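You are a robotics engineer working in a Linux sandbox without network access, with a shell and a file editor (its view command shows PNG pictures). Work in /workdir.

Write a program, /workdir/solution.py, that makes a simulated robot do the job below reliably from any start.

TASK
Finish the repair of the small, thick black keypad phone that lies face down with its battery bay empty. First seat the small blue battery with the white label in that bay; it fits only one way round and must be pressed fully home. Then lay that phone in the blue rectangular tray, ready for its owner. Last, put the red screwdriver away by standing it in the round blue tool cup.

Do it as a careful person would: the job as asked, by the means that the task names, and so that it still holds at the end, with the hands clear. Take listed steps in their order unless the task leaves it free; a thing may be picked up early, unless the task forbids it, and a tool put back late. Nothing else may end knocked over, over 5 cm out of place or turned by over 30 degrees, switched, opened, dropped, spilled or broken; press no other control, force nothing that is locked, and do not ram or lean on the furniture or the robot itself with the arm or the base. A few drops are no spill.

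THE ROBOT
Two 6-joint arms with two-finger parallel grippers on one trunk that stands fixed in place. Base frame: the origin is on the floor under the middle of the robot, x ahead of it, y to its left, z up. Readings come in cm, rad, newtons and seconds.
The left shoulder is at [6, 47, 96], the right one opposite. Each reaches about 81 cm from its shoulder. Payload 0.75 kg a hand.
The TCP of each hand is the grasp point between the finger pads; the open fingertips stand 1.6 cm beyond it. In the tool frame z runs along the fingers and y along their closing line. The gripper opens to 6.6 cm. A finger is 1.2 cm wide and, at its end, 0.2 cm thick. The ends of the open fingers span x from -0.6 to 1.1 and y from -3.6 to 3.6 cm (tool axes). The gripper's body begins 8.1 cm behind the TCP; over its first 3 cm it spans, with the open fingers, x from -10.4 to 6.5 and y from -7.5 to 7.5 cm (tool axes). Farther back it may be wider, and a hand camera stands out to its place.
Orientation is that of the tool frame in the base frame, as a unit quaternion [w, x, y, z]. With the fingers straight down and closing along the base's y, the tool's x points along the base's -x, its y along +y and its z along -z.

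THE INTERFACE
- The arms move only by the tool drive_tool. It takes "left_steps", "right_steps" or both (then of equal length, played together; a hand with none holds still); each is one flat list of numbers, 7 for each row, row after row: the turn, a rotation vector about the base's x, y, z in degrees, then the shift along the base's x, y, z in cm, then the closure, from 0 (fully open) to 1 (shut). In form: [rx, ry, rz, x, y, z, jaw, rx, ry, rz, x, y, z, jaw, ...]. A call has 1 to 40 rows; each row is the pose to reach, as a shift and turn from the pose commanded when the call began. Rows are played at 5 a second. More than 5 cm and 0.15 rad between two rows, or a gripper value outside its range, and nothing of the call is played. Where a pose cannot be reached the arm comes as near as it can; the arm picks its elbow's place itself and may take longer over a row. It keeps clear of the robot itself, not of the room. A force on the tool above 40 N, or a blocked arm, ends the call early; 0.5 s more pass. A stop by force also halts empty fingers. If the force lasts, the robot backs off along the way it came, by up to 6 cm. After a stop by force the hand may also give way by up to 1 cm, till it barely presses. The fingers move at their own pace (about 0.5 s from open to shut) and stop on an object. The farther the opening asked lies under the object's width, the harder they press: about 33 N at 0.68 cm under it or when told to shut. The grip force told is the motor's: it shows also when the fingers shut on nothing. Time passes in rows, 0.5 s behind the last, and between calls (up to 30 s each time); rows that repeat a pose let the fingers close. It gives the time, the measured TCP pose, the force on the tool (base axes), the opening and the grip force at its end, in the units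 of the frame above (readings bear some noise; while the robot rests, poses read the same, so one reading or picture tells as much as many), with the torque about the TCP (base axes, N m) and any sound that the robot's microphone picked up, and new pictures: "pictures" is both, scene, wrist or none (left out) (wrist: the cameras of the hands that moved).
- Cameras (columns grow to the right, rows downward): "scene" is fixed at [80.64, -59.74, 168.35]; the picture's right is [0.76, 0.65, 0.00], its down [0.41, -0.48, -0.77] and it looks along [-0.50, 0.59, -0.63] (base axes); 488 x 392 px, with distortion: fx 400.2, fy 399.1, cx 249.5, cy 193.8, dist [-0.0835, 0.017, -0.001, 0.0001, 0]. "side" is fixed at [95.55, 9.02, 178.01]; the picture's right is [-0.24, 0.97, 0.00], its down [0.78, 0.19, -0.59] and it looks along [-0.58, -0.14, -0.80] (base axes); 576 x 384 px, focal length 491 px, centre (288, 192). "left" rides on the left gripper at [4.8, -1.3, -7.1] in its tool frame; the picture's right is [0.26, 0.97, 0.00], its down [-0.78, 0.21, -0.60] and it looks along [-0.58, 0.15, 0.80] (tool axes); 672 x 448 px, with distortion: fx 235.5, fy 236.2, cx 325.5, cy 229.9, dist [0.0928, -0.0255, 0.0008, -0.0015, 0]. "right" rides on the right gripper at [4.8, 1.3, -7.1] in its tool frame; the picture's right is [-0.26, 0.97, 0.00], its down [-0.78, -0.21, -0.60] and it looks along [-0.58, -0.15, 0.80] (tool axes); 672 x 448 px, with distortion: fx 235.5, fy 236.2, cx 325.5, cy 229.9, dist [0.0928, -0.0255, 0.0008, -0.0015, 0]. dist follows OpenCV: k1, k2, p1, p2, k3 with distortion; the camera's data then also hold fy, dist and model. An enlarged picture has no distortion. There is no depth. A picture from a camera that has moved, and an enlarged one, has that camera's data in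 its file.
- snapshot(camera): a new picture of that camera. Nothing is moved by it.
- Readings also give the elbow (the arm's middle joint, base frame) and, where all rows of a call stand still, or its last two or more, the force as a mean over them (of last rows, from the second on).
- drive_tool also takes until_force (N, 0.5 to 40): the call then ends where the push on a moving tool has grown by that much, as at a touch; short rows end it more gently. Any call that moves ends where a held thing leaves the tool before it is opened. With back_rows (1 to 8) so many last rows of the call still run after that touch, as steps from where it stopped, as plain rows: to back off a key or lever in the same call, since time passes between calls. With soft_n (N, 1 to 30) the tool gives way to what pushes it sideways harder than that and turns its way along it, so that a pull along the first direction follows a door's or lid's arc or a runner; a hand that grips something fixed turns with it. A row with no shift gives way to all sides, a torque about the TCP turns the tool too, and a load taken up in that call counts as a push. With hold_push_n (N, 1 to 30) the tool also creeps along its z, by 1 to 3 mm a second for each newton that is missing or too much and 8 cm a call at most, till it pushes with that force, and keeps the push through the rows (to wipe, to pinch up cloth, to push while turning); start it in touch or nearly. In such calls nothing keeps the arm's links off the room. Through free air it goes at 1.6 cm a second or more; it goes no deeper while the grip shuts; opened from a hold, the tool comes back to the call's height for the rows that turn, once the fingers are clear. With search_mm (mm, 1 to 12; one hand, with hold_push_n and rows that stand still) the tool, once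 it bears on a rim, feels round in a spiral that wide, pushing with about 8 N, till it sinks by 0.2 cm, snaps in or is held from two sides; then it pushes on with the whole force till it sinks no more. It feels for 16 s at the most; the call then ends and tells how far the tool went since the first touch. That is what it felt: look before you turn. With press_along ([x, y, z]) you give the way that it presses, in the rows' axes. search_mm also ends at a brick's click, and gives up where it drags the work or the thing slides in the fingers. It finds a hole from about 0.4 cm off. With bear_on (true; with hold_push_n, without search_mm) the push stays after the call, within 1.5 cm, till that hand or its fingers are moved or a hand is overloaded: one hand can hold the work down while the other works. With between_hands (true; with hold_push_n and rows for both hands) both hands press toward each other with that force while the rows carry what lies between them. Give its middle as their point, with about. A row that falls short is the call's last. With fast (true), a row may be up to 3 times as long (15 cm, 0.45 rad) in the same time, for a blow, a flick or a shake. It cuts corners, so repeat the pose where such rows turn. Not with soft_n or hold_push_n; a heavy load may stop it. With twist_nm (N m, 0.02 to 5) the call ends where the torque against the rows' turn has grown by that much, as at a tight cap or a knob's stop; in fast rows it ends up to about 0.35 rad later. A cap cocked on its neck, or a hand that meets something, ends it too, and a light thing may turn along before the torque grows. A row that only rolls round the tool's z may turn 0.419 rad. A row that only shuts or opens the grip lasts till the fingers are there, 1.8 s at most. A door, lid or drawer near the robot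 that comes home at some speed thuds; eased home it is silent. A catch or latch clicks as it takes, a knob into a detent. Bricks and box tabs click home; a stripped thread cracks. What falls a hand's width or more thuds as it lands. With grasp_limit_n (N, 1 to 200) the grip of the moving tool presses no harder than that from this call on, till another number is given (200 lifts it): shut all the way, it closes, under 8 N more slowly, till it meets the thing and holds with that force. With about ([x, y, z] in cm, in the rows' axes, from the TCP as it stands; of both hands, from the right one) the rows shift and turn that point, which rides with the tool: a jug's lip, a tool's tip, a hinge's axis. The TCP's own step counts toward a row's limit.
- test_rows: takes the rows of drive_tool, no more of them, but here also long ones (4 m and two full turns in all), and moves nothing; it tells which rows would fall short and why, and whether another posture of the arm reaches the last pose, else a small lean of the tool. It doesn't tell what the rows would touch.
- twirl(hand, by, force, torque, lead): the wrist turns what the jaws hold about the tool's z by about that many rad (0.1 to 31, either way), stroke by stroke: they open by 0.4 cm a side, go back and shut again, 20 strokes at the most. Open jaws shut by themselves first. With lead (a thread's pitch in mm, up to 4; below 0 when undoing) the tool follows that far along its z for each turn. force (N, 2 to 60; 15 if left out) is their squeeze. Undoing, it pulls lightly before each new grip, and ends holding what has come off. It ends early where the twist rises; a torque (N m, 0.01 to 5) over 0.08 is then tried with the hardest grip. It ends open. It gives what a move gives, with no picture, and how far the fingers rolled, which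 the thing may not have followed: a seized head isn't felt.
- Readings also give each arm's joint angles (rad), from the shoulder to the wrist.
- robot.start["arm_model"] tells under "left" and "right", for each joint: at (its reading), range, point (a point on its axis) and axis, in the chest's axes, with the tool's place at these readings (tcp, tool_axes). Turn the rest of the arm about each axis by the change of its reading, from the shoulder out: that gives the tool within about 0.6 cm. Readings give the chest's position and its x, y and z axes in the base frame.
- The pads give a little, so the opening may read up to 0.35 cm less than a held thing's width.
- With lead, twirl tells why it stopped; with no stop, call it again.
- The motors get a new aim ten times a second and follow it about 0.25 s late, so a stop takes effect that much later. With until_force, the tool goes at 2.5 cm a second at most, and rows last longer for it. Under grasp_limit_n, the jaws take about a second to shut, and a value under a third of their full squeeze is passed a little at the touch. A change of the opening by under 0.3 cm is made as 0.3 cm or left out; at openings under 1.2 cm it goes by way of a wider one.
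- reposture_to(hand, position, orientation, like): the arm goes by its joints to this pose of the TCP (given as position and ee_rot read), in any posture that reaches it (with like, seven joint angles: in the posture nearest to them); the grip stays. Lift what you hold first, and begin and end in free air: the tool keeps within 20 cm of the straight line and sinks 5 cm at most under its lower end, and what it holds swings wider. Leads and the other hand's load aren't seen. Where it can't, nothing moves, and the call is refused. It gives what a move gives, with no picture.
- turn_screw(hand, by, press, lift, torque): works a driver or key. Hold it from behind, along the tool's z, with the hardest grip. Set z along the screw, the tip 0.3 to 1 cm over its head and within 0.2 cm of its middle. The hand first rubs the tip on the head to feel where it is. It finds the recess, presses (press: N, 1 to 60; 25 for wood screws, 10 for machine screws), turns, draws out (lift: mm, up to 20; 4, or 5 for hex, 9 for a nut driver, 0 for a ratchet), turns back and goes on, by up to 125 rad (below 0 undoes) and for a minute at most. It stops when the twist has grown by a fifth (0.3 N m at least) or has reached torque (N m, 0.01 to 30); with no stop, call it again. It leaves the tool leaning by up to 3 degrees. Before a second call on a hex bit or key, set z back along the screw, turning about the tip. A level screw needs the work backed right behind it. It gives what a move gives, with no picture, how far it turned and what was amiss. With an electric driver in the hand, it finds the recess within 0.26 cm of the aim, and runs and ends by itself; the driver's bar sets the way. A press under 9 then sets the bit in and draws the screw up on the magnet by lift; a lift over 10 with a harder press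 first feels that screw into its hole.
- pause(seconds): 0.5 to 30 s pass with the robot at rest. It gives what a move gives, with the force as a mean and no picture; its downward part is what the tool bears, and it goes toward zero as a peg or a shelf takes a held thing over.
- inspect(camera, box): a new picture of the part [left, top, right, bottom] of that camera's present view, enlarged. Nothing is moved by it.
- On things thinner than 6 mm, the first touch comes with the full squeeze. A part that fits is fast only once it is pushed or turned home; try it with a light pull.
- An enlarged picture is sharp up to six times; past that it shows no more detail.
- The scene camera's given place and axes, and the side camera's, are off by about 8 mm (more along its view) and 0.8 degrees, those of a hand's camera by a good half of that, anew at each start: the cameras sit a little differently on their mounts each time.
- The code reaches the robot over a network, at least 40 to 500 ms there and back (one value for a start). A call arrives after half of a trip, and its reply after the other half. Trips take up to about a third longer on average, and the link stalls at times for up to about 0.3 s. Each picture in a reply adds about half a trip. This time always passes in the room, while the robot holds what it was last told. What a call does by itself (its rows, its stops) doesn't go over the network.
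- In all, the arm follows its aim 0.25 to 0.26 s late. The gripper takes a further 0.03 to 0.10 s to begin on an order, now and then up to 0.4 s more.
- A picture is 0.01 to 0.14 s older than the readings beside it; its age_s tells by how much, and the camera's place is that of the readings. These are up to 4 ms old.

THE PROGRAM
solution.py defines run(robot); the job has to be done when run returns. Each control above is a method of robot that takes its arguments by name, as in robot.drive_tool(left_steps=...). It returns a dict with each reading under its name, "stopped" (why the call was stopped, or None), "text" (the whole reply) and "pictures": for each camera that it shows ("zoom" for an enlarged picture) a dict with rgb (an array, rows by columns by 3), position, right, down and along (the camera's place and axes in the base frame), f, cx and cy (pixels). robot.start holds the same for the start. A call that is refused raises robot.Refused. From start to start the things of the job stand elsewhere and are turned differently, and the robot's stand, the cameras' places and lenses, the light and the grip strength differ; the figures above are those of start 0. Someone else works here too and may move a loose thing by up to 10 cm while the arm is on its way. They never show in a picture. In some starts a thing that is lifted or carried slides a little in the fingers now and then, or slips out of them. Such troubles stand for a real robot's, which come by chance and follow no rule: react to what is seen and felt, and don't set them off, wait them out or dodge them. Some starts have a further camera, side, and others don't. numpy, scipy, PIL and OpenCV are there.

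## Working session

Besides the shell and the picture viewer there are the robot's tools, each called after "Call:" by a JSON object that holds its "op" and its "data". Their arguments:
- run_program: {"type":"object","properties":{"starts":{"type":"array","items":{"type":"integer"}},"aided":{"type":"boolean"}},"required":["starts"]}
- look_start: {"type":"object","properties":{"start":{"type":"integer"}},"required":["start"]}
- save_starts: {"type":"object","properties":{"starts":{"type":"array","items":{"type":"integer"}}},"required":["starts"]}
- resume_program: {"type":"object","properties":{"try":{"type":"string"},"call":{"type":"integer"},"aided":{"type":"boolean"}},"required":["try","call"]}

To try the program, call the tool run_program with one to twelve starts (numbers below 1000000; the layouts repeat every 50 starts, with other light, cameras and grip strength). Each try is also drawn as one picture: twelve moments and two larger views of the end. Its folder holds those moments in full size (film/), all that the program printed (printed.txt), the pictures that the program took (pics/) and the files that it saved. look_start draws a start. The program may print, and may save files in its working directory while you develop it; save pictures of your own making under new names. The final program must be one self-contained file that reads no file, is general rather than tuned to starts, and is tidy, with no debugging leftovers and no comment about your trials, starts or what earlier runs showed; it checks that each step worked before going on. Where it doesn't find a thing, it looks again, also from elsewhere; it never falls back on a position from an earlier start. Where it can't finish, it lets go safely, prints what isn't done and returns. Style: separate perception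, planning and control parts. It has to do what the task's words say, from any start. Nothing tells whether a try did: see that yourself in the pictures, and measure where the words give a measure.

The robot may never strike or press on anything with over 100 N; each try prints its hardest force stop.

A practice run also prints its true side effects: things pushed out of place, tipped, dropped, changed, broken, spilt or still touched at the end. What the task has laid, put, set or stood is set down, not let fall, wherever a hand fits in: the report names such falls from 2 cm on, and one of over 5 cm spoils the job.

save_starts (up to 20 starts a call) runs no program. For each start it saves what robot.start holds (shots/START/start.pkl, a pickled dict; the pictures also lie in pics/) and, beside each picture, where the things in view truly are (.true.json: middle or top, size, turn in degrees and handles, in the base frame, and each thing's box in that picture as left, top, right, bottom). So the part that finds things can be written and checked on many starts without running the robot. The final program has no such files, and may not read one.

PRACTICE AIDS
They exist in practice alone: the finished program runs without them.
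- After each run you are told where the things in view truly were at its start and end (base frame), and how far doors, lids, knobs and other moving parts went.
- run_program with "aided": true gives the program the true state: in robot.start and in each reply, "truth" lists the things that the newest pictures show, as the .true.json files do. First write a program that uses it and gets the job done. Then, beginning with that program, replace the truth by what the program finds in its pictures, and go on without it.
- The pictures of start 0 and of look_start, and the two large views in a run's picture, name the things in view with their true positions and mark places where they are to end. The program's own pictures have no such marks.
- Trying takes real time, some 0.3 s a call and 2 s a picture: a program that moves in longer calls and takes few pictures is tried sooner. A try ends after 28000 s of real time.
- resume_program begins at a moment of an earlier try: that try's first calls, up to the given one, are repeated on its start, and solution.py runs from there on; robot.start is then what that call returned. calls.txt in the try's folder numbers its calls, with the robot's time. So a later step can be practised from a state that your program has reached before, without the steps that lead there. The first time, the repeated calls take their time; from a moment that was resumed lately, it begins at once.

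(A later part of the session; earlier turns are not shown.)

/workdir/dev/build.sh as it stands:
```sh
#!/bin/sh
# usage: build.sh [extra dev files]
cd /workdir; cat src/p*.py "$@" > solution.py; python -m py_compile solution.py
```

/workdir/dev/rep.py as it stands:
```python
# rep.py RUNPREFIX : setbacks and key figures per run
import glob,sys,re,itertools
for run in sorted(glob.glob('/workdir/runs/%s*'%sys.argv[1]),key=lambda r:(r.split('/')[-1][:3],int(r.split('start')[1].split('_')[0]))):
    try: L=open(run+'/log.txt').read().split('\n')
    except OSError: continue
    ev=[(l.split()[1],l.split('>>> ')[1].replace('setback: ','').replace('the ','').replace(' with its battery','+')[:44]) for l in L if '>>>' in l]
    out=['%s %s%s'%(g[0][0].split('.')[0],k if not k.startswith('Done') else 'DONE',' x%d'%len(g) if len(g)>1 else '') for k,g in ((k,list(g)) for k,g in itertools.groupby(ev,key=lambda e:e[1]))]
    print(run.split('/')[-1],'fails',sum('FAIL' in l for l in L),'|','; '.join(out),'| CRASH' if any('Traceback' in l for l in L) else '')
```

```bash
cd /workdir && cp -r src dev/bak/src_035 && cd dev && python rep.py 035; cd ..; grep -c "Cup_FAIL" runs/035*/log.txt; cat src/p1_geometry.py; sed -n 1,330p src/p2_perception.py
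```

```text
035_start182 fails 0 | 273 DONE 
035_start211 fails 1 | 226 DONE 
035_start227 fails 4 | 203 screwdriver has moved; 330 DONE 
035_start232 fails 1 | 54 phone slipped out of fingers; 231 phone+ slipped out of fingers; 397 DONE 
035_start233 fails 1 | 250 screwdriver has moved; 334 DONE 
035_start248 fails 1 | 260 DONE 
035_start249 fails 1 | 223 screwdriver has moved; 311 DONE 
035_start261 fails 5 | 293 DONE 
035_start277 fails 2 | 48 no grip brings battery there; 317 DONE 
035_start283 fails 1 | 360 DONE 
035_start298 fails 2 | 265 DONE 
035_start299 fails 4 | 92 battery slipped out of fingers x2; 367 screwdriver slipped out of fingers; 409 cup has moved; 453 DONE 
runs/035_start182/log.txt:0
runs/035_start211/log.txt:0
runs/035_start227/log.txt:0
runs/035_start232/log.txt:1
runs/035_start233/log.txt:0
runs/035_start248/log.txt:0
runs/035_start249/log.txt:0
runs/035_start261/log.txt:3
runs/035_start277/log.txt:0
runs/035_start283/log.txt:0
runs/035_start298/log.txt:0
runs/035_start299/log.txt:0
"""Seat the battery in the keypad phone, lay the phone in the tray, stand the screwdriver in the cup.

Lengths are in cm, angles in rad, poses are 4 x 4 matrices. The parts of the program:
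geometry, perception (shapes fitted to pictures), planning (kinematics, clearance,
grasps), control (the arms) and the job itself.
"""
import itertools
from dataclasses import dataclass

import cv2
import numpy as np
from scipy import fft, ndimage
from scipy.spatial import ConvexHull
from scipy.spatial.transform import Rotation

COUNTER_Z = 90.0
COUNTER_FRONT = 29.0


# ---------------------------------------------------------------- geometry

def pose_of(rotation=np.eye(3), position=(0, 0, 0)):
    pose = np.eye(4)
    pose[:3, :3] = rotation
    pose[:3, 3] = position
    return pose


def shift(x=0.0, y=0.0, z=0.0):
    return pose_of(position=(x, y, z))


def turn(axis, angle):
    """The pose that turns by an angle about the axis 'x', 'y' or 'z'."""
    i, j = {"x": (1, 2), "y": (2, 0), "z": (0, 1)}[axis]
    pose = np.eye(4)
    pose[i, i] = pose[j, j] = np.cos(angle)
    pose[j, i] = np.sin(angle)
    pose[i, j] = -np.sin(angle)
    return pose


def flat_pose(x, y, yaw=0.0):
    """The pose of a thing that lies flat on the counter."""
    return shift(x, y, COUNTER_Z) @ turn("z", yaw)


def inverse(pose):
    return pose_of(pose[:3, :3].T, -pose[:3, :3].T @ pose[:3, 3])


def apply(pose, points):
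    return np.asarray(points, float) @ pose[:3, :3].T + pose[:3, 3]


def rotation_vector(pose):
    return Rotation.from_matrix(pose[:3, :3]).as_rotvec()


def rotation_by(vector):
    return Rotation.from_rotvec(vector).as_matrix()


def yaw_of(pose):
    return np.arctan2(pose[1, 0], pose[0, 0])


def tilt_of(pose):
    return np.arccos(np.clip(pose[2, 2], -1, 1))


def gap(a, b):
    """The distance and the angle between two poses."""
    return np.linalg.norm(a[:3, 3] - b[:3, 3]), np.linalg.norm(rotation_vector(inverse(a) @ b))


def apart(a, b):
    """The distance between two poses as seen from above."""
    return np.linalg.norm((a - b)[:2, 3])


def turned(a, b):
    """The angle between two poses as seen from above."""
    return (yaw_of(a) - yaw_of(b) + np.pi) % (2 * np.pi) - np.pi


def blend(a, b, share):
    rotation = a[:3, :3] @ rotation_by(share * rotation_vector(inverse(a) @ b))
    return pose_of(rotation, (1 - share) * a[:3, 3] + share * b[:3, 3])


def unit(vectors):
    return vectors / (np.linalg.norm(vectors, axis=-1, keepdims=True) + 1e-12)


# ---------------------------------------------------------------- perception: pictures

class View:
    """A picture with its camera. `hidden` marks the pixels that something near covers."""

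    def __init__(self, picture, correction=np.eye(4)):
        self.rgb = np.asarray(picture["rgb"], np.float32)
        self.size = np.array(self.rgb.shape[1::-1])
        self.focal = np.array([picture["f"], picture.get("fy", picture["f"])])
        self.centre = np.array([picture["cx"], picture["cy"]]) - 0.5
        self.distortion = np.array(picture.get("dist", np.zeros(5)), float)
        axes = np.column_stack([picture["right"], picture["down"], picture["along"]])
        self.pose = correction @ pose_of(Rotation.from_matrix(axes).as_matrix(), picture["position"])
        self.hidden = np.zeros(self.rgb.shape[:2], np.uint8)
        self._images = {}

    @property
    def eye(self):
        return self.pose[:3, 3]

    def project(self, points):
        local = apply(inverse(self.pose), points)
        plane = np.clip(local[..., :2] / np.maximum(local[..., 2:], 1e-3), -20, 20)
        x, y = plane[..., 0], plane[..., 1]
        k1, k2, p1, p2, k3 = self.distortion
        square = np.minimum(x * x + y * y, 3.0)
        gain = 1 + square * (k1 + square * (k2 + square * k3))
        bent = np.stack([x * gain + 2 * p1 * x * y + p2 * (square + 2 * x * x),
                         y * gain + 2 * p2 * x * y + p1 * (square + 2 * y * y)], -1)
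        return bent * self.focal + self.centre

    def shows(self, pixels, border=3):
        inside = np.all((pixels >= border) & (pixels <= self.size - 1 - border), axis=-1)
        index = np.clip(np.round(pixels), 0, self.size - 1).astype(int)
        return inside & (self.hidden[index[..., 1], index[..., 0]] == 0)

    def hide(self, points, margin=0.15):
        """Mark what lies behind the convex hull of these points as hidden."""
        points = points[apply(inverse(self.pose), points)[:, 2] > 0.5]
        if len(points) > 2:
            hull = cv2.convexHull(np.round(self.project(points)).astype(np.int32))
            cv2.fillPoly(self.hidden, [hull], 1)
            cv2.polylines(self.hidden, [hull], True, 1, int(2 * margin * self.scale(points)) + 1)

    def scale(self, points):
        """Pixels to the cm at these points."""
        return self.focal[0] / max(np.median(apply(inverse(self.pose), points)[..., 2]), 2.0)

    def image(self, channel, blur):
        """The picture's brightness, redness or blueness, blurred by so many pixels."""
        blur = round(2 * blur) / 2
        if (channel, blur) not in self._images:
            weights = {"light": (0.4, 0.45, 0.15), "red": (1, -1.7, 0.7), "blue": (-1, 0, 1)}[channel]
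            plain = self.rgb @ np.float32(weights)
            self._images[channel, blur] = cv2.GaussianBlur(plain, (0, 0), blur) if blur else plain
        return self._images[channel, blur]

    def sample(self, channel, pixels, blur):
        pixels = pixels.astype(np.float32)
        return cv2.remap(self.image(channel, blur), pixels[..., 0], pixels[..., 1], cv2.INTER_LINEAR,
                         borderMode=cv2.BORDER_REPLICATE)

    def tint(self, channel, pixels, blur):
        """A colour channel against the brightness. A colour cast adds about the same to it everywhere."""
        return self.sample(channel, pixels, blur) / (self.sample("light", pixels, blur) + 15)

    def level(self, channel, pixels, blur):
        """A channel on a scale that depends little on the exposure."""
        if channel == "light":
            return np.log(np.maximum(self.sample("light", pixels, blur), 0) + 15)
        return np.clip(self.tint(channel, pixels, blur), 0, 1)


# ---------------------------------------------------------------- perception: shapes

def line(a, b, polarity, spacing=0.3):
    """Edge samples, a row each: point, direction, polarity (1: higher on the left, 0: either)."""
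    a, b = np.array(a, float), np.array(b, float)
    count = max(1, int(round(np.linalg.norm(b - a) / spacing)))
    points = a + np.outer((np.arange(count) + 0.5) / count, b - a)
    return np.column_stack([points, np.tile(unit(b - a), (count, 1)), np.full(count, polarity)])


def chain(corners, polarity, spacing=0.3):
    return np.vstack([line(a, b, polarity, spacing) for a, b in zip(corners, np.roll(corners, -1, 0))])


def ring(x, y, z, radius, count):
    angles = np.arange(count) * 2 * np.pi / count
    return np.column_stack([x + radius * np.cos(angles), y + radius * np.sin(angles), np.full(count, z)])


def box(xs, ys, zs):
    return np.array(list(itertools.product(xs, ys, zs)), float)


def silhouette(corners, eye, spacing):
    """The outline of a convex body that stands out from its background."""
    along = unit(corners.mean(0) - eye)
    right = unit(np.cross(along, (0.3, 0.9, 0.31)))
    rays = corners - eye
    flat = np.column_stack([rays @ right, rays @ np.cross(right, along)]) / np.maximum(rays @ along, 0.1)[:, None]
    return chain(corners[cv2.convexHull(np.float32(flat * 1000), returnPoints=False)[:, 0]], 1, spacing)


def within(x, y, half_width, low, high, radius=0.0):
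    """Which points lie in a rectangle with rounded corners."""
    dx = np.maximum(np.abs(x) - half_width + radius, 0)
    dy = np.maximum(np.abs(y - (low + high) / 2) - (high - low) / 2 + radius, 0)
    return np.hypot(dx, dy) <= radius


class Shape:
    """What a thing looks like. Its origin is under its middle, z is up and y runs along it.

    `paint` gives the look from above for the coarse search (NaN: unknown), in the planes `layers`;
    `edges` gives the edges seen from a point, for the fine fit.
    """
    channel = "light"
    rest_height = 0.0
    may_lean = True
    rounding = 0.0
    wall = np.inf
    yaws = np.radians(np.arange(0, 360, 8))
    grain = 0.2
    contrast = 0.15
    proposals = 5
    least_match = 0.45
    least_support = 0.6
    least_seen = 0.2
    search_widths = (0.5, 0.3, 0.2, 0.12, 0.06, 0.04)

    def coloured_right(self, view, pose):
        return True


class Battery(Shape):
    """The contacts are at +y, beside the blue part of the label."""
    name = "battery"
    corners = box((-1.95, 1.95), (-3.2, 3.2), (0, 0.5))
    layers = (0.5,)
    top = 0.5
    least_support = 0.75

    def paint(self, x, y):
        white = within(x, y, 1.78, -2.93, 0.5) | (y > 2.76)
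        print_ = within(x + 0.97, y, 0.6, -1.0, 0.2) | within(x, y, 1.2, -2.4, -1.85)
        return np.where(within(x, y, 1.95, -3.2, 3.2), white - 0.45 * print_, np.nan)

    def edges(self, eye):
        z = self.top
        edges = [line((-1.6, -2.93, z), (1.6, -2.93, z), 1), line((1.78, -2.7, z), (1.78, 0.3, z), 1),
                 line((1.6, 0.505, z), (-1.6, 0.505, z), 1), line((-1.78, 0.3, z), (-1.78, -2.7, z), 1),
                 line((-1.8, 2.757, z), (1.8, 2.757, z), 1, 0.2)]
        for x in (0.6, 1.004, 1.408):
            edges += [line((x - 0.138, 2.95, z), (x - 0.138, 3.13, z), 1), line((x + 0.138, 2.95, z), (x + 0.138, 3.13, z), -1)]
        return np.vstack(edges)

    def coloured_right(self, view, pose):
        def blueness(ys):
            pixels = view.project(apply(pose, box(np.linspace(-1.7, 1.7, 8), ys, [self.top])))
            seen = view.shows(pixels, 0)
            return np.median(view.tint("blue", pixels[None], 0.5)[0][seen]) if seen.any() else np.nan
        return not blueness((0.7, 1.5, 2.1)) - blueness((-1.3, -1.5, -2.7)) < 0.1


class Phone(Shape):
    """The camera hump with its silver plate is at +y; the bay's pins stand against the hump."""
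    name = "phone"
    corners = box((-2.6, 2.6), (-6.1, 6.1), (0, 1.42))
    layers = (1.5,)
    rim, floor, hump = 1.41, 0.91, 1.56
    bay_half_width, bay_foot = 2.15, -4.94
    seat = shift(0, -1.48, 0.87)
    plate = np.array([(-1.5, 2.59), (1.5, 2.59), (1.6, 4.7), (0.4, 5.3), (-1.6, 5.0)])
    lens = (0.7, 4.19)
    rounding = 1.0
    contrast = 0.1
    proposals = 20
    least_support = 0.7

    def paint(self, x, y):
        following = np.roll(self.plate, -1, 0)
        on_plate = np.all([(b[0] - a[0]) * (y - a[1]) >= (b[1] - a[1]) * (x - a[0]) for a, b in zip(self.plate, following)], 0)
        bright = on_plate & (np.hypot(x - self.lens[0], y - self.lens[1]) > 0.32)
        bay = within(x, y, self.bay_half_width, self.bay_foot, 1.9)
        return np.where(within(x, y, 2.55, -6.05, 6.05, 1.0) & ~bay, bright, np.nan)

    def body_edges(self, eye):
        z = self.hump
        edges = [line((-1.25, 2.59, z), (1.25, 2.59, z), 1, 0.2), line((1.51, 2.8, z), (1.595, 4.5, z), 1, 0.2),
                 line((1.4, 4.8, z), (0.55, 5.22, z), 1, 0.2), line((0.2, 5.27, z), (-1.3, 5.04, z), 1, 0.2),
                 line((-1.58, 4.7, z), (-1.5, 2.8, z), 1, 0.2), chain(ring(*self.lens, z + 0.035, 0.325, 10), -1)]
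        for side in (-1, 1):
            if side * eye[0] < 2.6:
                edges.append(line((side * 2.6, -4.8, self.rim), (side * 2.6, 4.8, self.rim), 0, 0.5))
            if side * eye[1] < 6.1:
                y, top = (6.0, z) if side * (6.1 - eye[1]) > 0.67 * eye[2] > 0 else (side * 6.1, self.rim)
                edges.append(line((-1.5, y, top), (1.5, y, top), 0, 0.5))
        return edges

    def edges(self, eye):
        edges = self.body_edges(eye)
        for side in (-1, 1):
            x = side * self.bay_half_width
            if self.bay_half_width - side * eye[0] > 0.15 * eye[2]:
                edges += [line((x, -4.6, self.rim), (x, 1.5, self.rim), -side, 0.5), line((x, -4.6, self.floor), (x, 1.2, self.floor), side, 0.7)]
        if eye[1] - self.bay_foot > 0.15 * eye[2]:
            edges += [line((-1.8, self.bay_foot, self.rim), (1.8, self.bay_foot, self.rim), -1, 0.5),
                      line((-1.6, self.bay_foot, self.floor), (1.6, self.bay_foot, self.floor), 1, 0.7)]
        return np.vstack(edges)

    def coloured_right(self, view, pose):
        pixels = view.project(apply(pose, box((-1.2, 0.0, 1.2), (2.2, 3.2, 5.0), [self.hump])))[None]
        return np.median(view.level("red", pixels, 0.5) + view.level("blue", pixels, 0.5)) < 0.35


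class PhoneBack(Phone):
    """The phone without its bay, for when something may lie on that."""

    def edges(self, eye):
        return np.vstack(self.body_edges(eye))


class LoadedPhone(Phone):
    """The phone with the battery in its bay. The battery has play along the bay, so only its lengthwise edges count."""
    name = "phone with its battery"

    def edges(self, eye):
        battery = BATTERY.edges(eye)
        battery[:, :3] = apply(self.seat, battery[:, :3])
        return np.vstack(self.body_edges(eye) + [battery[(battery[:, 4] != 0) & (battery[:, 1] < 0)]])


class Tray(Shape):
    name = "tray"
    corners = np.vstack([ring(*centre, 0.5, 12) for centre in box((-4.5, 4.5), (-6.5, 6.5), (0, 3.5))])
    rounding = 0.5
    layers = (0.0, 3.5)
    channel = "blue"
    yaws = np.radians(np.arange(0, 180, 10))
    grain = 0.5
    search_widths = (1.5, 1.0, 0.5, 0.3, 0.15, 0.1)
    floor = wall = 0.25
    may_lean = False
    least_match, least_support = 0.4, 0.65

    def paint(self, x, y):
        return np.where(within(x, y, 7.5, -9.5, 9.5) & ~within(x, y, 3.0, -5.5, 5.5), within(x, y, 5.0, -7.0, 7.0), np.nan)

    def edges(self, eye):
        return silhouette(self.corners, eye, 0.6)

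    def coloured_right(self, view, pose):
        return filled(self, view, pose, chain(box((-4.5, 4.5), (-6.5, 6.5), [3.2])[[0, 1, 3, 2]], 0, 1.5)[:, :3], 0.4)


class Cup(Shape):
    name = "cup"
    radius = rounding = 3.81
    height, floor, wall = 8.5, 0.8, 0.4
    corners = np.vstack([ring(0, 0, 0, 3.61, 40), ring(0, 0, height, radius, 40)])
    layers = (0.0, 4.25, 8.5)
    channel = "blue"
    yaws = (0.0,)
    grain = 0.4
    contrast = 0.06
    may_lean = False
    least_match, least_support, least_seen = 0.35, 0.7, 0.58
    search_widths = (1.5, 1.0, 0.5, 0.3, 0.2, 0.15)

    def paint(self, x, y):
        return np.where(np.hypot(x, y) < 6.0, np.hypot(x, y) < self.radius, np.nan)

    def edges(self, eye):
        return silhouette(self.corners, eye, 0.6)

    def coloured_right(self, view, pose):
        return filled(self, view, pose, np.vstack([ring(0, 0, z, 2.6, 8) for z in (1, 4, 7.5)]), 0.2)


class Screwdriver(Shape):
    """The origin is on its axis. From the tip at +y: steel, a red hexagon with silver rings, a knurl, a wider cap."""
    name = "screwdriver"
    tip = 5.15
    corners = box((-0.6, 0.6), (-6.35, tip), (-0.5, 0.6))
    rest_height = 0.5
    layers = (0.0,)
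    channel = "red"
    yaws = np.radians(np.arange(0, 360, 6))
    rings = -1.78 + 0.7 * np.arange(5)
    cap = np.vstack([ring(0, 0, y, r, 12)[:, [0, 2, 1]] for y, r in ((-5.15, 0.35), (-5.7, 0.63), (-6.35, 0.63))])
    least_support = 0.67
    search_widths = (0.6, 0.4, 0.25, 0.15, 0.12)

    def paint(self, x, y):
        red = within(x, y, 0.5, -5.2, 2.1) | within(x, y, 0.7, -6.35, -5.4)
        return np.where(within(x, y, 1.8, -7.6, 4.5), red, np.nan)

    def edges(self, eye):
        up = unit(eye * (1, 0, 1))
        right = np.cross((0, 1, 0), up)

        def side(y0, y1, offset, spacing):
            return line(offset * right + (0, y0, 0), offset * right + (0, y1, 0), np.sign(offset), spacing)

        def across(y, polarity, spacing):
            return line(0.44 * up + 0.24 * right + (0, y, 0), 0.44 * up - 0.24 * right + (0, y, 0), polarity, spacing)

        cap = silhouette(self.cap, eye, 0.2)
        edges = [across(2.11, 1, 0.06), cap[cap[:, 1] < -5.5]]
        for sign in (-1, 1):
            edges.append(side(-4.3, -2.1, sign * 0.44, 0.25))
            edges += [side(y + 0.15, y + 0.55, sign * 0.49, 0.2) for y in self.rings] + [side(1.7, 2.0, sign * 0.49, 0.15)]
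            edges += [across(y - sign * 0.055, sign, 0.24) for y in self.rings]
        return np.vstack(edges)

    def coloured_right(self, view, pose):
        red = box([0], (*np.arange(-6.2, -5.5, 0.15), -4, -3.5, -3, -2.5, *(self.rings + 0.35)), [0])
        return filled(self, view, pose, red, 0.3) and not filled(self, view, pose, box([0], (3.0, 3.3, 3.6), [0]), 0.3)


def filled(shape, view, pose, points, least):
    """Whether most of these points of a shape show its colour."""
    pixels = view.project(apply(pose, points))
    levels = view.level(shape.channel, pixels[None], 0.5)[0][view.shows(pixels, 0)]
    return len(levels) > 0 and np.mean(levels > least) > 0.7


class Fingers(Shape):
```

```bash
cd /workdir && dev/build.sh && wc -l solution.py && grep -nE "open\(|pickle|truth|log\(|import " solution.py; python -m pyflakes solution.py 2>/dev/null; grep -n "#" solution.py | grep -v "# -----"; md5sum solution.py; cp solution.py dev/bak/final_a.py
```

```text
2084 solution.py
7:import itertools
8:from dataclasses import dataclass
10:import cv2
11:import numpy as np
12:from scipy import fft, ndimage
13:from scipy.spatial import ConvexHull
14:from scipy.spatial.transform import Rotation
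165:            return np.log(np.maximum(self.sample("light", pixels, blur), 0) + 15)
697:        # It is seen through the gap between the fingers, and how much of it they hide is not known.
d04262c50a010de109d90a86877445af  solution.py
```

Call:
{"op": "run_program", "data": {"starts": [1000,1001,1002,1003,1004,1005,1006,1007,1008,1009,1010,1012]}}

```text
start 1000: the program ran to its end; ended at 270 s after 150 calls; force stops 0; side effects: none; picture: runs/036_start1000/film.png
truly, at the start (base frame, cm): keypad phone middle [35.6, -0.6, 90.7], turned -27.0 degrees; blue parts tray middle [42.2, 27.0, 91.7], turned -168.0 degrees; red screwdriver middle [50.7, 13.3, 90.5], turned -97.0 degrees; blue tool cup middle [63.6, 13.1, 94.3], turned 93.0 degrees; swivel cap middle [44.9, 14.0, 90.6], turned to -0.0 degrees (shut 0.0, open 360.0); blue battery middle [44.0, -13.0, 90.3], turned -90.0 degrees; torch box lid middle [67.6, -41.6, 95.3], turned to -0.0 degrees (shut 0.0, open 105.0); old screen middle [61.1, -31.5, 90.1], turned -91.0 degrees; white glue tube middle [62.0, -31.1, 91.4], turned -78.0 degrees; head torch middle [67.5, -41.8, 92.3], turned -84.0 degrees
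truly, at the end (base frame, cm): keypad phone middle [42.2, 27.1, 91.1], turned 12.0 degrees; blue parts tray middle [42.2, 27.0, 91.7], turned -168.0 degrees; red screwdriver middle [64.8, 11.0, 95.9], turned 44.0 degrees; blue tool cup middle [63.6, 13.1, 94.3], turned 93.0 degrees; blue battery middle [42.5, 25.6, 91.5], turned 12.0 degrees; silver middle frame middle [54.6, 36.2, 90.3], turned -2.0 degrees; old screen middle [61.1, -31.5, 90.1], turned -91.0 degrees; white glue tube middle [62.0, -31.1, 91.4], turned -78.0 degrees
truly, parts that move: swivel cap turns from 0 (shut) to 360 (open) degrees: -0 at the start, -0 to -0 on the way, -0 at the end; torch box lid turns from 0 (shut) to 105 (open) degrees: -0 at the start, -0 to -0 on the way, -0 at the end; left board screw turns from 0 (shut) to 1080 (open) degrees: 0 at the start, 0 to 0 on the way, 0 at the end; right board screw turns from 0 (shut) to 1080 (open) degrees: 0 at the start, 0 to 0 on the way, 0 at the end; swivel cap turns from 0 (shut) to 360 (open) degrees: -0 at the start, -0 to -0 on the way, -0 at the end; swivel cap turns from 0 (shut) to 360 (open) degrees: 0 at the start, 0 to 0 on the way, 0 at the end; tweezers leg turns from 0 (shut) to 3 (open) degrees: 3 at the start, 3 to 3 on the way, 3 at the end; power button slides from 0 (shut) to 1 (open) mm: -0 at the start, -0 to -0 on the way, -0 at the end
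Done: the battery is home, the phone lies in the tray and the screwdriver stands in the cup.

start 1001: the program ran to its end; ended at 412 s after 263 calls; force stops 0; side effects: none; picture: runs/036_start1001/film.png
truly, at the start (base frame, cm): keypad phone middle [42.2, -19.6, 90.7], turned 91.0 degrees; blue parts tray middle [42.1, 5.9, 91.7], turned -30.0 degrees; red screwdriver middle [43.9, -9.8, 90.5], turned 73.0 degrees; blue tool cup middle [66.1, -7.5, 94.3], turned -90.0 degrees; blue battery middle [49.0, -33.0, 90.3], turned -90.0 degrees; swivel cap middle [49.4, -11.5, 90.6], turned to -0.0 degrees (shut 0.0, open 360.0)
truly, at the end (base frame, cm): keypad phone middle [42.2, 5.8, 91.1], turned -31.0 degrees; blue parts tray middle [42.1, 5.9, 91.7], turned -31.0 degrees; red screwdriver middle [64.2, -8.2, 95.7], turned 77.0 degrees; blue tool cup middle [66.0, -7.5, 94.3], turned -90.0 degrees
truly, parts that move: swivel cap turns from 0 (shut) to 360 (open) degrees: -0 at the start, -0 to -0 on the way, -0 at the end; power button slides from 0 (shut) to 1 (open) mm: -0 at the start, -0 to -0 on the way, -0 at the end; swivel cap turns from 0 (shut) to 360 (open) degrees: -0 at the start, -0 to -0 on the way, -0 at the end; swivel cap turns from 0 (shut) to 360 (open) degrees: 0 at the start, 0 to 0 on the way, 0 at the end; tweezers leg turns from 0 (shut) to 3 (open) degrees: 3 at the start, 3 to 3 on the way, 3 at the end; left board screw turns from 0 (shut) to 1080 (open) degrees: 0 at the start, 0 to 0 on the way, 0 at the end; right board screw turns from 0 (shut) to 1080 (open) degrees: 0 at the start, 0 to 0 on the way, 0 at the end; swivel cap turns from 0 (shut) to 360 (open) degrees: 1.5 at the start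, 1.5 to 1.5 on the way, 1.5 at the end
setback: the battery slipped out of the fingers
setback: the battery slipped out of the fingers
Done: the battery is home, the phone lies in the tray and the screwdriver stands in the cup.

start 1002: the program ran to its end; ended at 353 s after 212 calls; force stops 0; side effects: none; picture: runs/036_start1002/film.png
truly, at the start (base frame, cm): keypad phone middle [36.6, -8.8, 90.7], turned -88.0 degrees; blue parts tray middle [33.0, 19.2, 91.7], turned -167.0 degrees; red screwdriver middle [40.7, 4.7, 90.5], turned 36.0 degrees; blue tool cup middle [54.2, 10.3, 94.3], turned 50.0 degrees; blue battery middle [44.0, -23.0, 90.3], turned -90.0 degrees; swivel cap middle [44.1, 0.1, 90.6], turned to -0.0 degrees (shut 0.0, open 360.0); silver middle frame middle [54.6, 26.2, 90.3], turned -2.0 degrees; phone battery middle [59.2, -12.1, 90.7], turned -36.0 degrees; opened phone middle [59.9, -11.1, 90.8], turned -36.0 degrees; red work mat top [61.3, -22.3, 90.3], turned -90.0 degrees
truly, at the end (base frame, cm): keypad phone middle [33.1, 19.1, 91.1], turned 13.0 degrees; blue parts tray middle [33.0, 19.2, 91.7], turned -167.0 degrees; red screwdriver middle [54.6, 8.0, 95.8], turned 8.0 degrees; blue tool cup middle [54.2, 10.3, 94.3], turned 50.0 degrees; blue battery middle [33.5, 17.6, 91.5], turned 13.0 degrees; silver middle frame middle [54.6, 26.2, 90.3], turned -2.0 degrees; old screen middle [61.0, -41.5, 90.1], turned -91.0 degrees; plum 6.5 inch screen guard middle [60.0, -31.4, 90.0], turned -77.0 degrees; white glue tube middle [62.0, -41.2, 91.4], turned -78.0 degrees
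truly, parts that move: swivel cap turns from 0 (shut) to 360 (open) degrees: -0 at the start, -0 to -0 on the way, -0 at the end; swivel cap turns from 0 (shut) to 360 (open) degrees: -0 at the start, -0 to -0 on the way, -0 at the end; swivel cap turns from 0 (shut) to 360 (open) degrees: 0 at the start, 0 to 0 on the way, 0 at the end; tweezers leg turns from 0 (shut) to 3 (open) degrees: 3 at the start, 3 to 3 on the way, 3 at the end; left board screw turns from 0 (shut) to 1080 (open) degrees: 0 at the start, 0 to 0 on the way, 0 at the end; power button slides from 0 (shut) to 1 (open) mm: -0 at the start, -0 to -0 on the way, -0 at the end; swivel cap turns from 0 (shut) to 360 (open) degrees: -8.9 at the start, -8.9 to -8.9 on the way, -8.9 at the end; swivel cap turns from 0 (shut) to 360 (open) degrees: -10 at the start, -10 to -10 on the way, -10 at the end
setback: the phone has moved
Done: the battery is home, the phone lies in the tray and the screwdriver stands in the cup.

start 1003: the program ran to its end; ended at 247 s after 168 calls; force stops 0; side effects: none; picture: runs/036_start1003/film.png
truly, at the start (base frame, cm): keypad phone middle [35.3, -1.0, 90.7], turned 8.0 degrees; blue parts tray middle [34.9, 29.6, 91.7], turned -36.0 degrees; red screwdriver middle [32.3, 8.8, 90.5], turned -93.0 degrees; blue tool cup middle [54.1, 18.9, 94.3], turned -80.0 degrees; swivel cap middle [26.5, 9.0, 90.6], turned to -0.0 degrees (shut 0.0, open 360.0); silver middle frame middle [54.6, 36.2, 90.3], turned -2.0 degrees; torch box lid middle [67.6, -41.6, 95.3], turned to -0.0 degrees (shut 0.0, open 105.0); old screen middle [61.1, -31.5, 90.1], turned -91.0 degrees; white glue tube middle [62.0, -31.1, 91.4], turned -78.0 degrees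; blue battery middle [44.0, -13.0, 90.3], turned -90.0 degrees; head torch middle [67.5, -41.8, 92.3], turned -84.0 degrees; phone battery middle [59.2, -2.1, 90.7], turned -36.0 degrees; opened phone middle [59.9, -1.1, 90.8], turned -36.0 degrees
truly, at the end (base frame, cm): keypad phone middle [35.0, 29.5, 91.1], turned -36.0 degrees; blue parts tray middle [34.9, 29.6, 91.7], turned -36.0 degrees; red screwdriver middle [54.5, 16.5, 95.9], turned 42.0 degrees; blue tool cup middle [54.1, 18.9, 94.3], turned -79.0 degrees; blue battery middle [34.1, 28.2, 91.5], turned -36.0 degrees; silver middle frame middle [54.6, 36.2, 90.3], turned -2.0 degrees; swivel cap middle [54.7, 15.2, 101.5], turned to 1.5 degrees (shut 0.0, open 360.0); old screen middle [61.1, -31.5, 90.1], turned -91.0 degrees; white glue tube middle [62.0, -31.1, 91.4], turned -78.0 degrees
truly, parts that move: swivel cap turns from 0 (shut) to 360 (open) degrees: -0 at the start, -0 to 1.5 on the way, 1.5 at the end; torch box lid turns from 0 (shut) to 105 (open) degrees: -0 at the start, -0 to -0 on the way, -0 at the end; left board screw turns from 0 (shut) to 1080 (open) degrees: 0 at the start, 0 to 0 on the way, 0 at the end; swivel cap turns from 0 (shut) to 360 (open) degrees: -0 at the start, -0 to -0 on the way, -0 at the end; swivel cap turns from 0 (shut) to 360 (open) degrees: 0 at the start, 0 to 0 on the way, 0 at the end; tweezers leg turns from 0 (shut) to 3 (open) degrees: 3 at the start, 3 to 3 on the way, 3 at the end; power button slides from 0 (shut) to 1 (open) mm: -0 at the start, -0 to -0 on the way, -0 at the end; swivel cap turns from 0 (shut) to 360 (open) degrees: 0 at the start, 0 to 0 on the way, 0 at the end
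setback: the screwdriver has moved
Done: the battery is home, the phone lies in the tray and the screwdriver stands in the cup.

start 1004: the program ran to its end; ended at 544 s after 280 calls; force stops 0; side effects: none; picture: runs/036_start1004/film.png
truly, at the start (base frame, cm): keypad phone middle [30.7, -8.0, 90.7], turned -39.0 degrees; blue parts tray middle [32.2, 16.8, 91.7], turned 83.0 degrees; red screwdriver middle [49.1, 7.2, 90.5], turned 122.0 degrees; blue tool cup middle [61.1, 7.5, 94.3], turned -90.0 degrees; blue battery middle [44.0, -18.0, 90.3], turned -90.0 degrees; swivel cap middle [54.0, 10.3, 90.6], turned to -0.0 degrees (shut 0.0, open 360.0); phone battery middle [59.2, -7.1, 90.7], turned -36.0 degrees; opened phone middle [59.9, -6.1, 90.8], turned -36.0 degrees; red work mat top [61.3, -17.3, 90.3], turned -90.0 degrees; silver middle frame middle [54.6, 31.2, 90.3], turned -2.0 degrees; plum 6.5 inch screen guard middle [60.0, -26.4, 90.0], turned -77.0 degrees
truly, at the end (base frame, cm): keypad phone middle [32.2, 16.8, 91.1], turned -97.0 degrees; blue parts tray middle [32.2, 16.8, 91.7], turned 83.0 degrees; red screwdriver middle [62.2, 5.2, 95.9], turned 31.0 degrees; blue tool cup middle [61.1, 7.5, 94.3], turned -90.0 degrees; blue battery middle [30.7, 17.0, 91.5], turned -97.0 degrees; silver middle frame middle [54.6, 31.2, 90.3], turned -2.0 degrees; old screen middle [61.1, -36.5, 90.1], turned -91.0 degrees; white glue tube middle [62.0, -36.2, 91.4], turned -78.0 degrees; plum 6.5 inch screen guard middle [60.0, -26.4, 90.0], turned -77.0 degrees
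truly, parts that move: swivel cap turns from 0 (shut) to 360 (open) degrees: -0 at the start, -0 to -0 on the way, -0 at the end; power button slides from 0 (shut) to 1 (open) mm: -0 at the start, -0 to -0 on the way, -0 at the end; swivel cap turns from 0 (shut) to 360 (open) degrees: -0 at the start, -0 to -0 on the way, -0 at the end; swivel cap turns from 0 (shut) to 360 (open) degrees: 0 at the start, 0 to 0 on the way, 0 at the end; left board screw turns from 0 (shut) to 1080 (open) degrees: 0 at the start, 0 to 0 on the way, 0 at the end; tweezers leg turns from 0 (shut) to 3 (open) degrees: 3 at the start, 3 to 3 on the way, 3 at the end; swivel cap turns from 0 (shut) to 360 (open) degrees: 4.2 at the start, 4.2 to 4.2 on the way, 4.2 at the end; swivel cap turns from 0 (shut) to 360 (open) degrees: 4.2 at the start, 4.2 to 4.2 on the way, 4.2 at the end
setback: the phone with its battery slipped out of the fingers
setback: the screwdriver slipped out of the fingers
setback: the screwdriver slipped out of the fingers
Done: the battery is home, the phone lies in the tray and the screwdriver stands in the cup.

start 1005: the program ran to its end; ended at 350 s after 254 calls; force stops 0; side effects: none; picture: runs/036_start1005/film.png
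truly, at the start (base frame, cm): keypad phone middle [32.6, -3.9, 90.7], turned -38.0 degrees; blue parts tray middle [36.9, 24.8, 91.7], turned -129.0 degrees; red screwdriver middle [47.0, 7.0, 90.5], turned -168.0 degrees; blue tool cup middle [64.3, 8.4, 94.3], turned -86.0 degrees; swivel cap middle [45.8, 12.6, 90.6], turned to -0.0 degrees (shut 0.0, open 360.0); blue battery middle [44.0, -18.0, 90.3], turned -90.0 degrees; silver middle frame middle [54.6, 31.2, 90.3], turned -2.0 degrees; phone battery middle [59.2, -7.1, 90.7], turned -36.0 degrees; opened phone middle [59.9, -6.1, 90.8], turned -36.0 degrees; red work mat top [61.3, -17.3, 90.3], turned -90.0 degrees
truly, at the end (base frame, cm): keypad phone middle [36.8, 24.8, 91.1], turned 51.0 degrees; blue parts tray middle [36.9, 24.8, 91.7], turned -129.0 degrees; red screwdriver middle [62.2, 8.4, 95.8], turned 95.0 degrees; blue tool cup middle [64.3, 8.4, 94.3], turned -86.0 degrees; blue battery middle [38.0, 23.8, 91.5], turned 51.0 degrees; silver middle frame middle [54.6, 31.2, 90.3], turned -2.0 degrees; old screen middle [61.1, -36.5, 90.1], turned -91.0 degrees; white glue tube middle [62.0, -36.1, 91.4], turned -78.0 degrees; plum 6.5 inch screen guard middle [60.0, -26.4, 90.0], turned -77.0 degrees
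truly, parts that move: swivel cap turns from 0 (shut) to 360 (open) degrees: -0 at the start, -0 to -0 on the way, -0 at the end; power button slides from 0 (shut) to 1 (open) mm: -0 at the start, -0 to -0 on the way, -0 at the end; left board screw turns from 0 (shut) to 1080 (open) degrees: 0 at the start, 0 to 0 on the way, 0 at the end; right board screw turns from 0 (shut) to 1080 (open) degrees: 0 at the start, 0 to 0 on the way, 0 at the end; swivel cap turns from 0 (shut) to 360 (open) degrees: -0 at the start, -0 to -0 on the way, -0 at the end; swivel cap turns from 0 (shut) to 360 (open) degrees: 0 at the start, 0 to 0 on the way, 0 at the end; tweezers leg turns from 0 (shut) to 3 (open) degrees: 3 at the start, 3 to 3 on the way, 3 at the end; swivel cap turns from 0 (shut) to 360 (open) degrees: -0.1 at the start, -0.1 to -0.1 on the way, -0.1 at the end
setback: the phone with its battery slipped out of the fingers
setback: the phone with its battery slipped out of the fingers
setback: the screwdriver has moved
Done: the battery is home, the phone lies in the tray and the screwdriver stands in the cup.

start 1006: the program ran to its end; ended at 463 s after 276 calls; force stops 0; side effects: none; picture: runs/036_start1006/film.png
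truly, at the start (base frame, cm): keypad phone middle [48.4, 3.0, 90.7], turned 2.0 degrees; blue parts tray middle [37.8, 19.6, 91.7], turned 157.0 degrees; red screwdriver middle [37.3, 7.8, 90.5], turned 110.0 degrees; blue tool cup middle [66.1, 12.5, 94.3], turned -90.0 degrees; swivel cap middle [42.7, 9.8, 90.6], turned to -0.0 degrees (shut 0.0, open 360.0); silver middle frame middle [59.6, 36.2, 90.3], turned -2.0 degrees; blue battery middle [49.0, -13.0, 90.3], turned -90.0 degrees
truly, at the end (base frame, cm): keypad phone middle [37.7, 19.7, 91.1], turned 157.0 degrees; blue parts tray middle [37.8, 19.6, 91.7], turned 157.0 degrees; red screwdriver middle [65.9, 12.4, 94.9], turned -180.0 degrees; blue tool cup middle [66.1, 12.5, 94.3], turned -90.0 degrees; blue battery middle [38.3, 21.1, 91.5], turned 158.0 degrees; silver middle frame middle [59.6, 36.2, 90.3], turned -2.0 degrees
truly, parts that move: swivel cap turns from 0 (shut) to 360 (open) degrees: -0 at the start, -0 to -0 on the way, -0 at the end; swivel cap turns from 0 (shut) to 360 (open) degrees: -0 at the start, -0 to -0 on the way, -0 at the end; swivel cap turns from 0 (shut) to 360 (open) degrees: 0 at the start, 0 to 0 on the way, 0 at the end; tweezers leg turns from 0 (shut) to 3 (open) degrees: 3 at the start, 3 to 3 on the way, 3 at the end; power button slides from 0 (shut) to 1 (open) mm: -0 at the start, -0 to -0 on the way, -0 at the end; left board screw turns from 0 (shut) to 1080 (open) degrees: 0 at the start, 0 to 0 on the way, 0 at the end; right board screw turns from 0 (shut) to 1080 (open) degrees: 0 at the start, 0 to 0 on the way, 0 at the end; SIM tray slides from 0 (shut) to 22 (open) mm: 0 at the start, 0 to 0 on the way, 0 at the end
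setback: the phone has moved
setback: the battery slipped out of the fingers
setback: the phone with its battery slipped out of the fingers
Done: the battery is home, the phone lies in the tray and the screwdriver stands in the cup.

start 1007: the program ran to its end; ended at 425 s after 264 calls; force stops 0; side effects: none; picture: runs/036_start1007/film.png
truly, at the start (base frame, cm): keypad phone middle [37.0, -6.8, 90.7], turned -124.0 degrees; blue parts tray middle [31.9, 16.0, 91.7], turned 64.0 degrees; red screwdriver middle [45.8, 7.6, 90.5], turned -164.0 degrees; blue tool cup middle [53.8, 12.2, 94.3], turned 17.0 degrees; swivel cap middle [44.2, 13.1, 90.6], turned to -0.0 degrees (shut 0.0, open 360.0); blue battery middle [44.0, -18.0, 90.3], turned -90.0 degrees; old screen middle [61.1, -36.5, 90.1], turned -91.0 degrees; white glue tube middle [62.0, -36.1, 91.4], turned -78.0 degrees; torch box lid middle [67.6, -46.6, 95.3], turned to -0.0 degrees (shut 0.0, open 105.0); head torch middle [67.5, -46.8, 92.3], turned -84.0 degrees; silver middle frame middle [54.6, 31.2, 90.3], turned -2.0 degrees; plum 6.5 inch screen guard middle [60.0, -26.4, 90.0], turned -77.0 degrees; clear torch box middle [67.6, -46.7, 92.3], turned -84.0 degrees
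truly, at the end (base frame, cm): keypad phone middle [32.0, 16.1, 91.1], turned 64.0 degrees; blue parts tray middle [32.0, 16.1, 91.7], turned 65.0 degrees; red screwdriver middle [53.5, 12.5, 94.9], turned -114.0 degrees; blue tool cup middle [53.8, 12.2, 94.3], turned 17.0 degrees; blue battery middle [33.4, 15.4, 91.5], turned 64.0 degrees; silver middle frame middle [54.6, 31.2, 90.3], turned -2.0 degrees; swivel cap middle [51.0, 9.8, 99.4], turned to -2.9 degrees (shut 0.0, open 360.0); old screen middle [61.1, -36.5, 90.1], turned -91.0 degrees; white glue tube middle [62.0, -36.1, 91.4], turned -78.0 degrees; plum 6.5 inch screen guard middle [60.0, -26.4, 90.0], turned -77.0 degrees
truly, parts that move: swivel cap turns from 0 (shut) to 360 (open) degrees: -0 at the start, -2.9 to -0 on the way, -2.9 at the end; torch box lid turns from 0 (shut) to 105 (open) degrees: -0 at the start, -0 to -0 on the way, -0 at the end; left board screw turns from 0 (shut) to 1080 (open) degrees: 0 at the start, 0 to 0 on the way, 0 at the end; swivel cap turns from 0 (shut) to 360 (open) degrees: -0 at the start, -0 to -0 on the way, -0 at the end; swivel cap turns from 0 (shut) to 360 (open) degrees: 0 at the start, 0 to 0 on the way, 0 at the end; tweezers leg turns from 0 (shut) to 3 (open) degrees: 3 at the start, 3 to 3 on the way, 3 at the end; power button slides from 0 (shut) to 1 (open) mm: -0 at the start, -0 to -0 on the way, -0 at the end; swivel cap turns from 0 (shut) to 360 (open) degrees: 1 at the start, 1 to 1 on the way, 1 at the end
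setback: the phone with its battery slipped out of the fingers
setback: the phone with its battery slipped out of the fingers
Done: the battery is home, the phone lies in the tray and the screwdriver stands in the cup.

start 1008: the program ran to its end; ended at 229 s after 142 calls; force stops 0; side effects: none; picture: runs/036_start1008/film.png
truly, at the start (base frame, cm): keypad phone middle [34.3, -3.2, 90.7], turned -123.0 degrees; blue parts tray middle [36.2, 23.6, 91.7], turned -30.0 degrees; red screwdriver middle [50.3, 7.6, 90.5], turned -101.0 degrees; blue tool cup middle [61.1, 7.5, 94.3], turned -90.0 degrees; swivel cap middle [44.7, 8.7, 90.6], turned to -0.0 degrees (shut 0.0, open 360.0); blue battery middle [44.0, -18.0, 90.3], turned -90.0 degrees; old screen middle [61.1, -36.5, 90.1], turned -91.0 degrees; white glue tube middle [62.0, -36.1, 91.4], turned -78.0 degrees; torch box lid middle [67.6, -46.6, 95.3], turned to -0.0 degrees (shut 0.0, open 105.0); silver middle frame middle [54.6, 31.2, 90.3], turned -2.0 degrees; head torch middle [67.5, -46.8, 92.3], turned -84.0 degrees; plum 6.5 inch screen guard middle [60.0, -26.4, 90.0], turned -77.0 degrees; clear torch box middle [67.6, -46.7, 92.3], turned -84.0 degrees
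truly, at the end (base frame, cm): keypad phone middle [36.2, 23.4, 91.1], turned -31.0 degrees; blue parts tray middle [36.2, 23.6, 91.7], turned -30.0 degrees; red screwdriver middle [61.1, 7.5, 94.9], turned 142.0 degrees; blue tool cup middle [61.1, 7.5, 94.3], turned -90.0 degrees; blue battery middle [35.4, 22.1, 91.5], turned -31.0 degrees; silver middle frame middle [54.6, 31.2, 90.3], turned -2.0 degrees; old screen middle [61.1, -36.5, 90.1], turned -91.0 degrees; white glue tube middle [62.0, -36.1, 91.4], turned -78.0 degrees; plum 6.5 inch screen guard middle [60.0, -26.4, 90.0], turned -77.0 degrees
truly, parts that move: swivel cap turns from 0 (shut) to 360 (open) degrees: -0 at the start, -0 to -0 on the way, -0 at the end; torch box lid turns from 0 (shut) to 105 (open) degrees: -0 at the start, -0 to -0 on the way, -0 at the end; right board screw turns from 0 (shut) to 1080 (open) degrees: 0 at the start, 0 to 0 on the way, 0 at the end; swivel cap turns from 0 (shut) to 360 (open) degrees: -0 at the start, -1.7 to -0 on the way, -1.7 at the end; swivel cap turns from 0 (shut) to 360 (open) degrees: 0 at the start, 0 to 0 on the way, 0 at the end; tweezers leg turns from 0 (shut) to 3 (open) degrees: 3 at the start, 3 to 3 on the way, 3 at the end; power button slides from 0 (shut) to 1 (open) mm: -0 at the start, -0 to -0 on the way, -0 at the end; swivel cap turns from 0 (shut) to 360 (open) degrees: -1.1 at the start, -1.1 to -1.1 on the way, -1.1 at the end
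Done: the battery is home, the phone lies in the tray and the screwdriver stands in the cup.

start 1009: the program ran to its end; ended at 466 s after 246 calls; force stops 0; side effects: tool cup was pushed out of place; picture: runs/036_start1009/film.png
truly, at the start (base frame, cm): keypad phone middle [41.2, -3.2, 90.7], turned -15.0 degrees; blue parts tray middle [39.4, 24.7, 91.7], turned -164.0 degrees; red screwdriver middle [49.3, 9.8, 90.5], turned 3.0 degrees; blue tool cup middle [58.0, 14.6, 94.3], turned 45.0 degrees; swivel cap middle [49.6, 4.0, 90.6], turned to -0.0 degrees (shut 0.0, open 360.0); silver middle frame middle [59.6, 31.2, 90.3], turned -2.0 degrees; blue battery middle [49.0, -18.0, 90.3], turned -90.0 degrees
truly, at the end (base frame, cm): keypad phone middle [39.4, 24.7, 91.1], turned 15.0 degrees; blue parts tray middle [39.4, 24.7, 91.7], turned -164.0 degrees; red screwdriver middle [57.7, 18.1, 95.9], turned -87.0 degrees; blue tool cup middle [56.5, 20.3, 94.3], turned 15.0 degrees; blue battery middle [39.8, 23.2, 91.5], turned 15.0 degrees; swivel cap middle [58.3, 17.1, 101.6], turned to 1.9 degrees (shut 0.0, open 360.0); silver middle frame middle [59.8, 32.0, 90.3], turned -3.0 degrees
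truly, parts that move: swivel cap turns from 0 (shut) to 360 (open) degrees: -0 at the start, -0 to 1.9 on the way, 1.9 at the end; swivel cap turns from 0 (shut) to 360 (open) degrees: -0 at the start, -0 to -0 on the way, -0 at the end; swivel cap turns from 0 (shut) to 360 (open) degrees: 0 at the start, 0 to 0 on the way, 0 at the end; tweezers leg turns from 0 (shut) to 3 (open) degrees: 3 at the start, 3 to 3 on the way, 3 at the end; power button slides from 0 (shut) to 1 (open) mm: -0 at the start, -0 to -0 on the way, -0 at the end; swivel cap turns from 0 (shut) to 360 (open) degrees: -0.9 at the start, -0.9 to -0.9 on the way, -0.9 at the end; swivel cap turns from 0 (shut) to 360 (open) degrees: -3.4 at the start, -3.4 to -3.4 on the way, -3.4 at the end; swivel cap turns from 0 (shut) to 360 (open) degrees: -3.4 at the start, -3.4 to -3.4 on the way, -3.4 at the end
setback: the phone has moved
setback: the screwdriver is not in the cup
setback: the cup has moved
Done: the battery is home, the phone lies in the tray and the screwdriver stands in the cup.

start 1010: the program ran to its end; ended at 1155 s after 841 calls; force stops 0; side effects: none; picture: runs/036_start1010/film.png
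truly, at the start (base frame, cm): keypad phone middle [38.2, -12.7, 90.7], turned -131.0 degrees; blue parts tray middle [34.8, 22.5, 91.7], turned -30.0 degrees; red screwdriver middle [42.0, 0.3, 90.5], turned 164.0 degrees; blue tool cup middle [58.2, 8.5, 94.3], turned -96.0 degrees; swivel cap middle [43.6, 5.8, 90.6], turned to -0.0 degrees (shut 0.0, open 360.0); blue battery middle [49.0, -18.0, 90.3], turned -90.0 degrees
truly, at the end (base frame, cm): keypad phone middle [19.3, -7.4, 5.3], turned 109.0 degrees; blue parts tray middle [34.8, 22.5, 91.7], turned -30.0 degrees; red screwdriver middle [42.1, 0.3, 90.5], turned 158.0 degrees; blue tool cup middle [58.2, 8.5, 94.3], turned -96.0 degrees; silver middle frame middle [59.6, 31.2, 90.3], turned -2.0 degrees
truly, parts that move: swivel cap turns from 0 (shut) to 360 (open) degrees: -0 at the start, -0 to -0 on the way, -0 at the end; swivel cap turns from 0 (shut) to 360 (open) degrees: -0 at the start, -0 to -0 on the way, -0 at the end; swivel cap turns from 0 (shut) to 360 (open) degrees: 0 at the start, 0 to 0 on the way, 0 at the end; power button slides from 0 (shut) to 1 (open) mm: -0 at the start, -0 to -0 on the way, -0 at the end; left board screw turns from 0 (shut) to 1080 (open) degrees: 0 at the start, 0 to 0 on the way, 0 at the end; swivel cap turns from 0 (shut) to 360 (open) degrees: -0.1 at the start, -0.1 to -0.1 on the way, -0.1 at the end; tweezers leg turns from 0 (shut) to 3 (open) degrees: 3 at the start, 3 to 3 on the way, 3 at the end; swivel cap turns from 0 (shut) to 360 (open) degrees: -0 at the start, -0 to -0 on the way, -0 at the end
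setback: the phone has moved
setback: the phone slipped out of the fingers
setback: the phone slipped out of the fingers
setback: the battery slipped out of the fingers
setback: the battery cannot be seen from near
setback: cannot find the phone and the battery
setback: cannot find the phone and the battery
setback: cannot find the phone and the battery
Not done: seating the battery, laying the phone in the tray, standing the screwdriver in the cup; cannot find the phone and the battery

start 1012: the program ran to its end; ended at 368 s after 200 calls; force stops 0; side effects: none; picture: runs/036_start1012/film.png
truly, at the start (base frame, cm): keypad phone middle [39.2, -17.9, 90.7], turned -9.0 degrees; blue parts tray middle [44.4, 23.2, 91.7], turned 74.0 degrees; red screwdriver middle [46.0, -0.7, 90.5], turned 98.0 degrees; blue tool cup middle [58.3, 5.2, 94.3], turned 142.0 degrees; blue battery middle [49.0, -23.0, 90.3], turned -90.0 degrees; swivel cap middle [51.7, 0.1, 90.6], turned to -0.0 degrees (shut 0.0, open 360.0)
truly, at the end (base frame, cm): keypad phone middle [44.5, 23.2, 91.1], turned -106.0 degrees; blue parts tray middle [44.4, 23.2, 91.7], turned 74.0 degrees; red screwdriver middle [57.8, 3.7, 95.5], turned 86.0 degrees; blue tool cup middle [58.3, 5.2, 94.3], turned 142.0 degrees; blue battery middle [43.0, 23.6, 91.5], turned -106.0 degrees; silver middle frame middle [59.6, 26.2, 90.3], turned -2.0 degrees
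truly, parts that move: swivel cap turns from 0 (shut) to 360 (open) degrees: -0 at the start, -0 to -0 on the way, -0 at the end; power button slides from 0 (shut) to 1 (open) mm: -0 at the start, -0 to -0 on the way, -0 at the end; swivel cap turns from 0 (shut) to 360 (open) degrees: -0 at the start, -0 to -0 on the way, -0 at the end; swivel cap turns from 0 (shut) to 360 (open) degrees: 0 at the start, 0 to 0 on the way, 0 at the end; right board screw turns from 0 (shut) to 1080 (open) degrees: 0 at the start, 0 to 0 on the way, 0 at the end; tweezers leg turns from 0 (shut) to 3 (open) degrees: 3 at the start, 3 to 3 on the way, 3 at the end; swivel cap turns from 0 (shut) to 360 (open) degrees: 1.5 at the start, 1.5 to 1.5 on the way, 1.5 at the end; swivel cap turns from 0 (shut) to 360 (open) degrees: 1.4 at the start, 1.4 to 1.4 on the way, 1.4 at the end
Done: the battery is home, the phone lies in the tray and the screwdriver stands in the cup.
```

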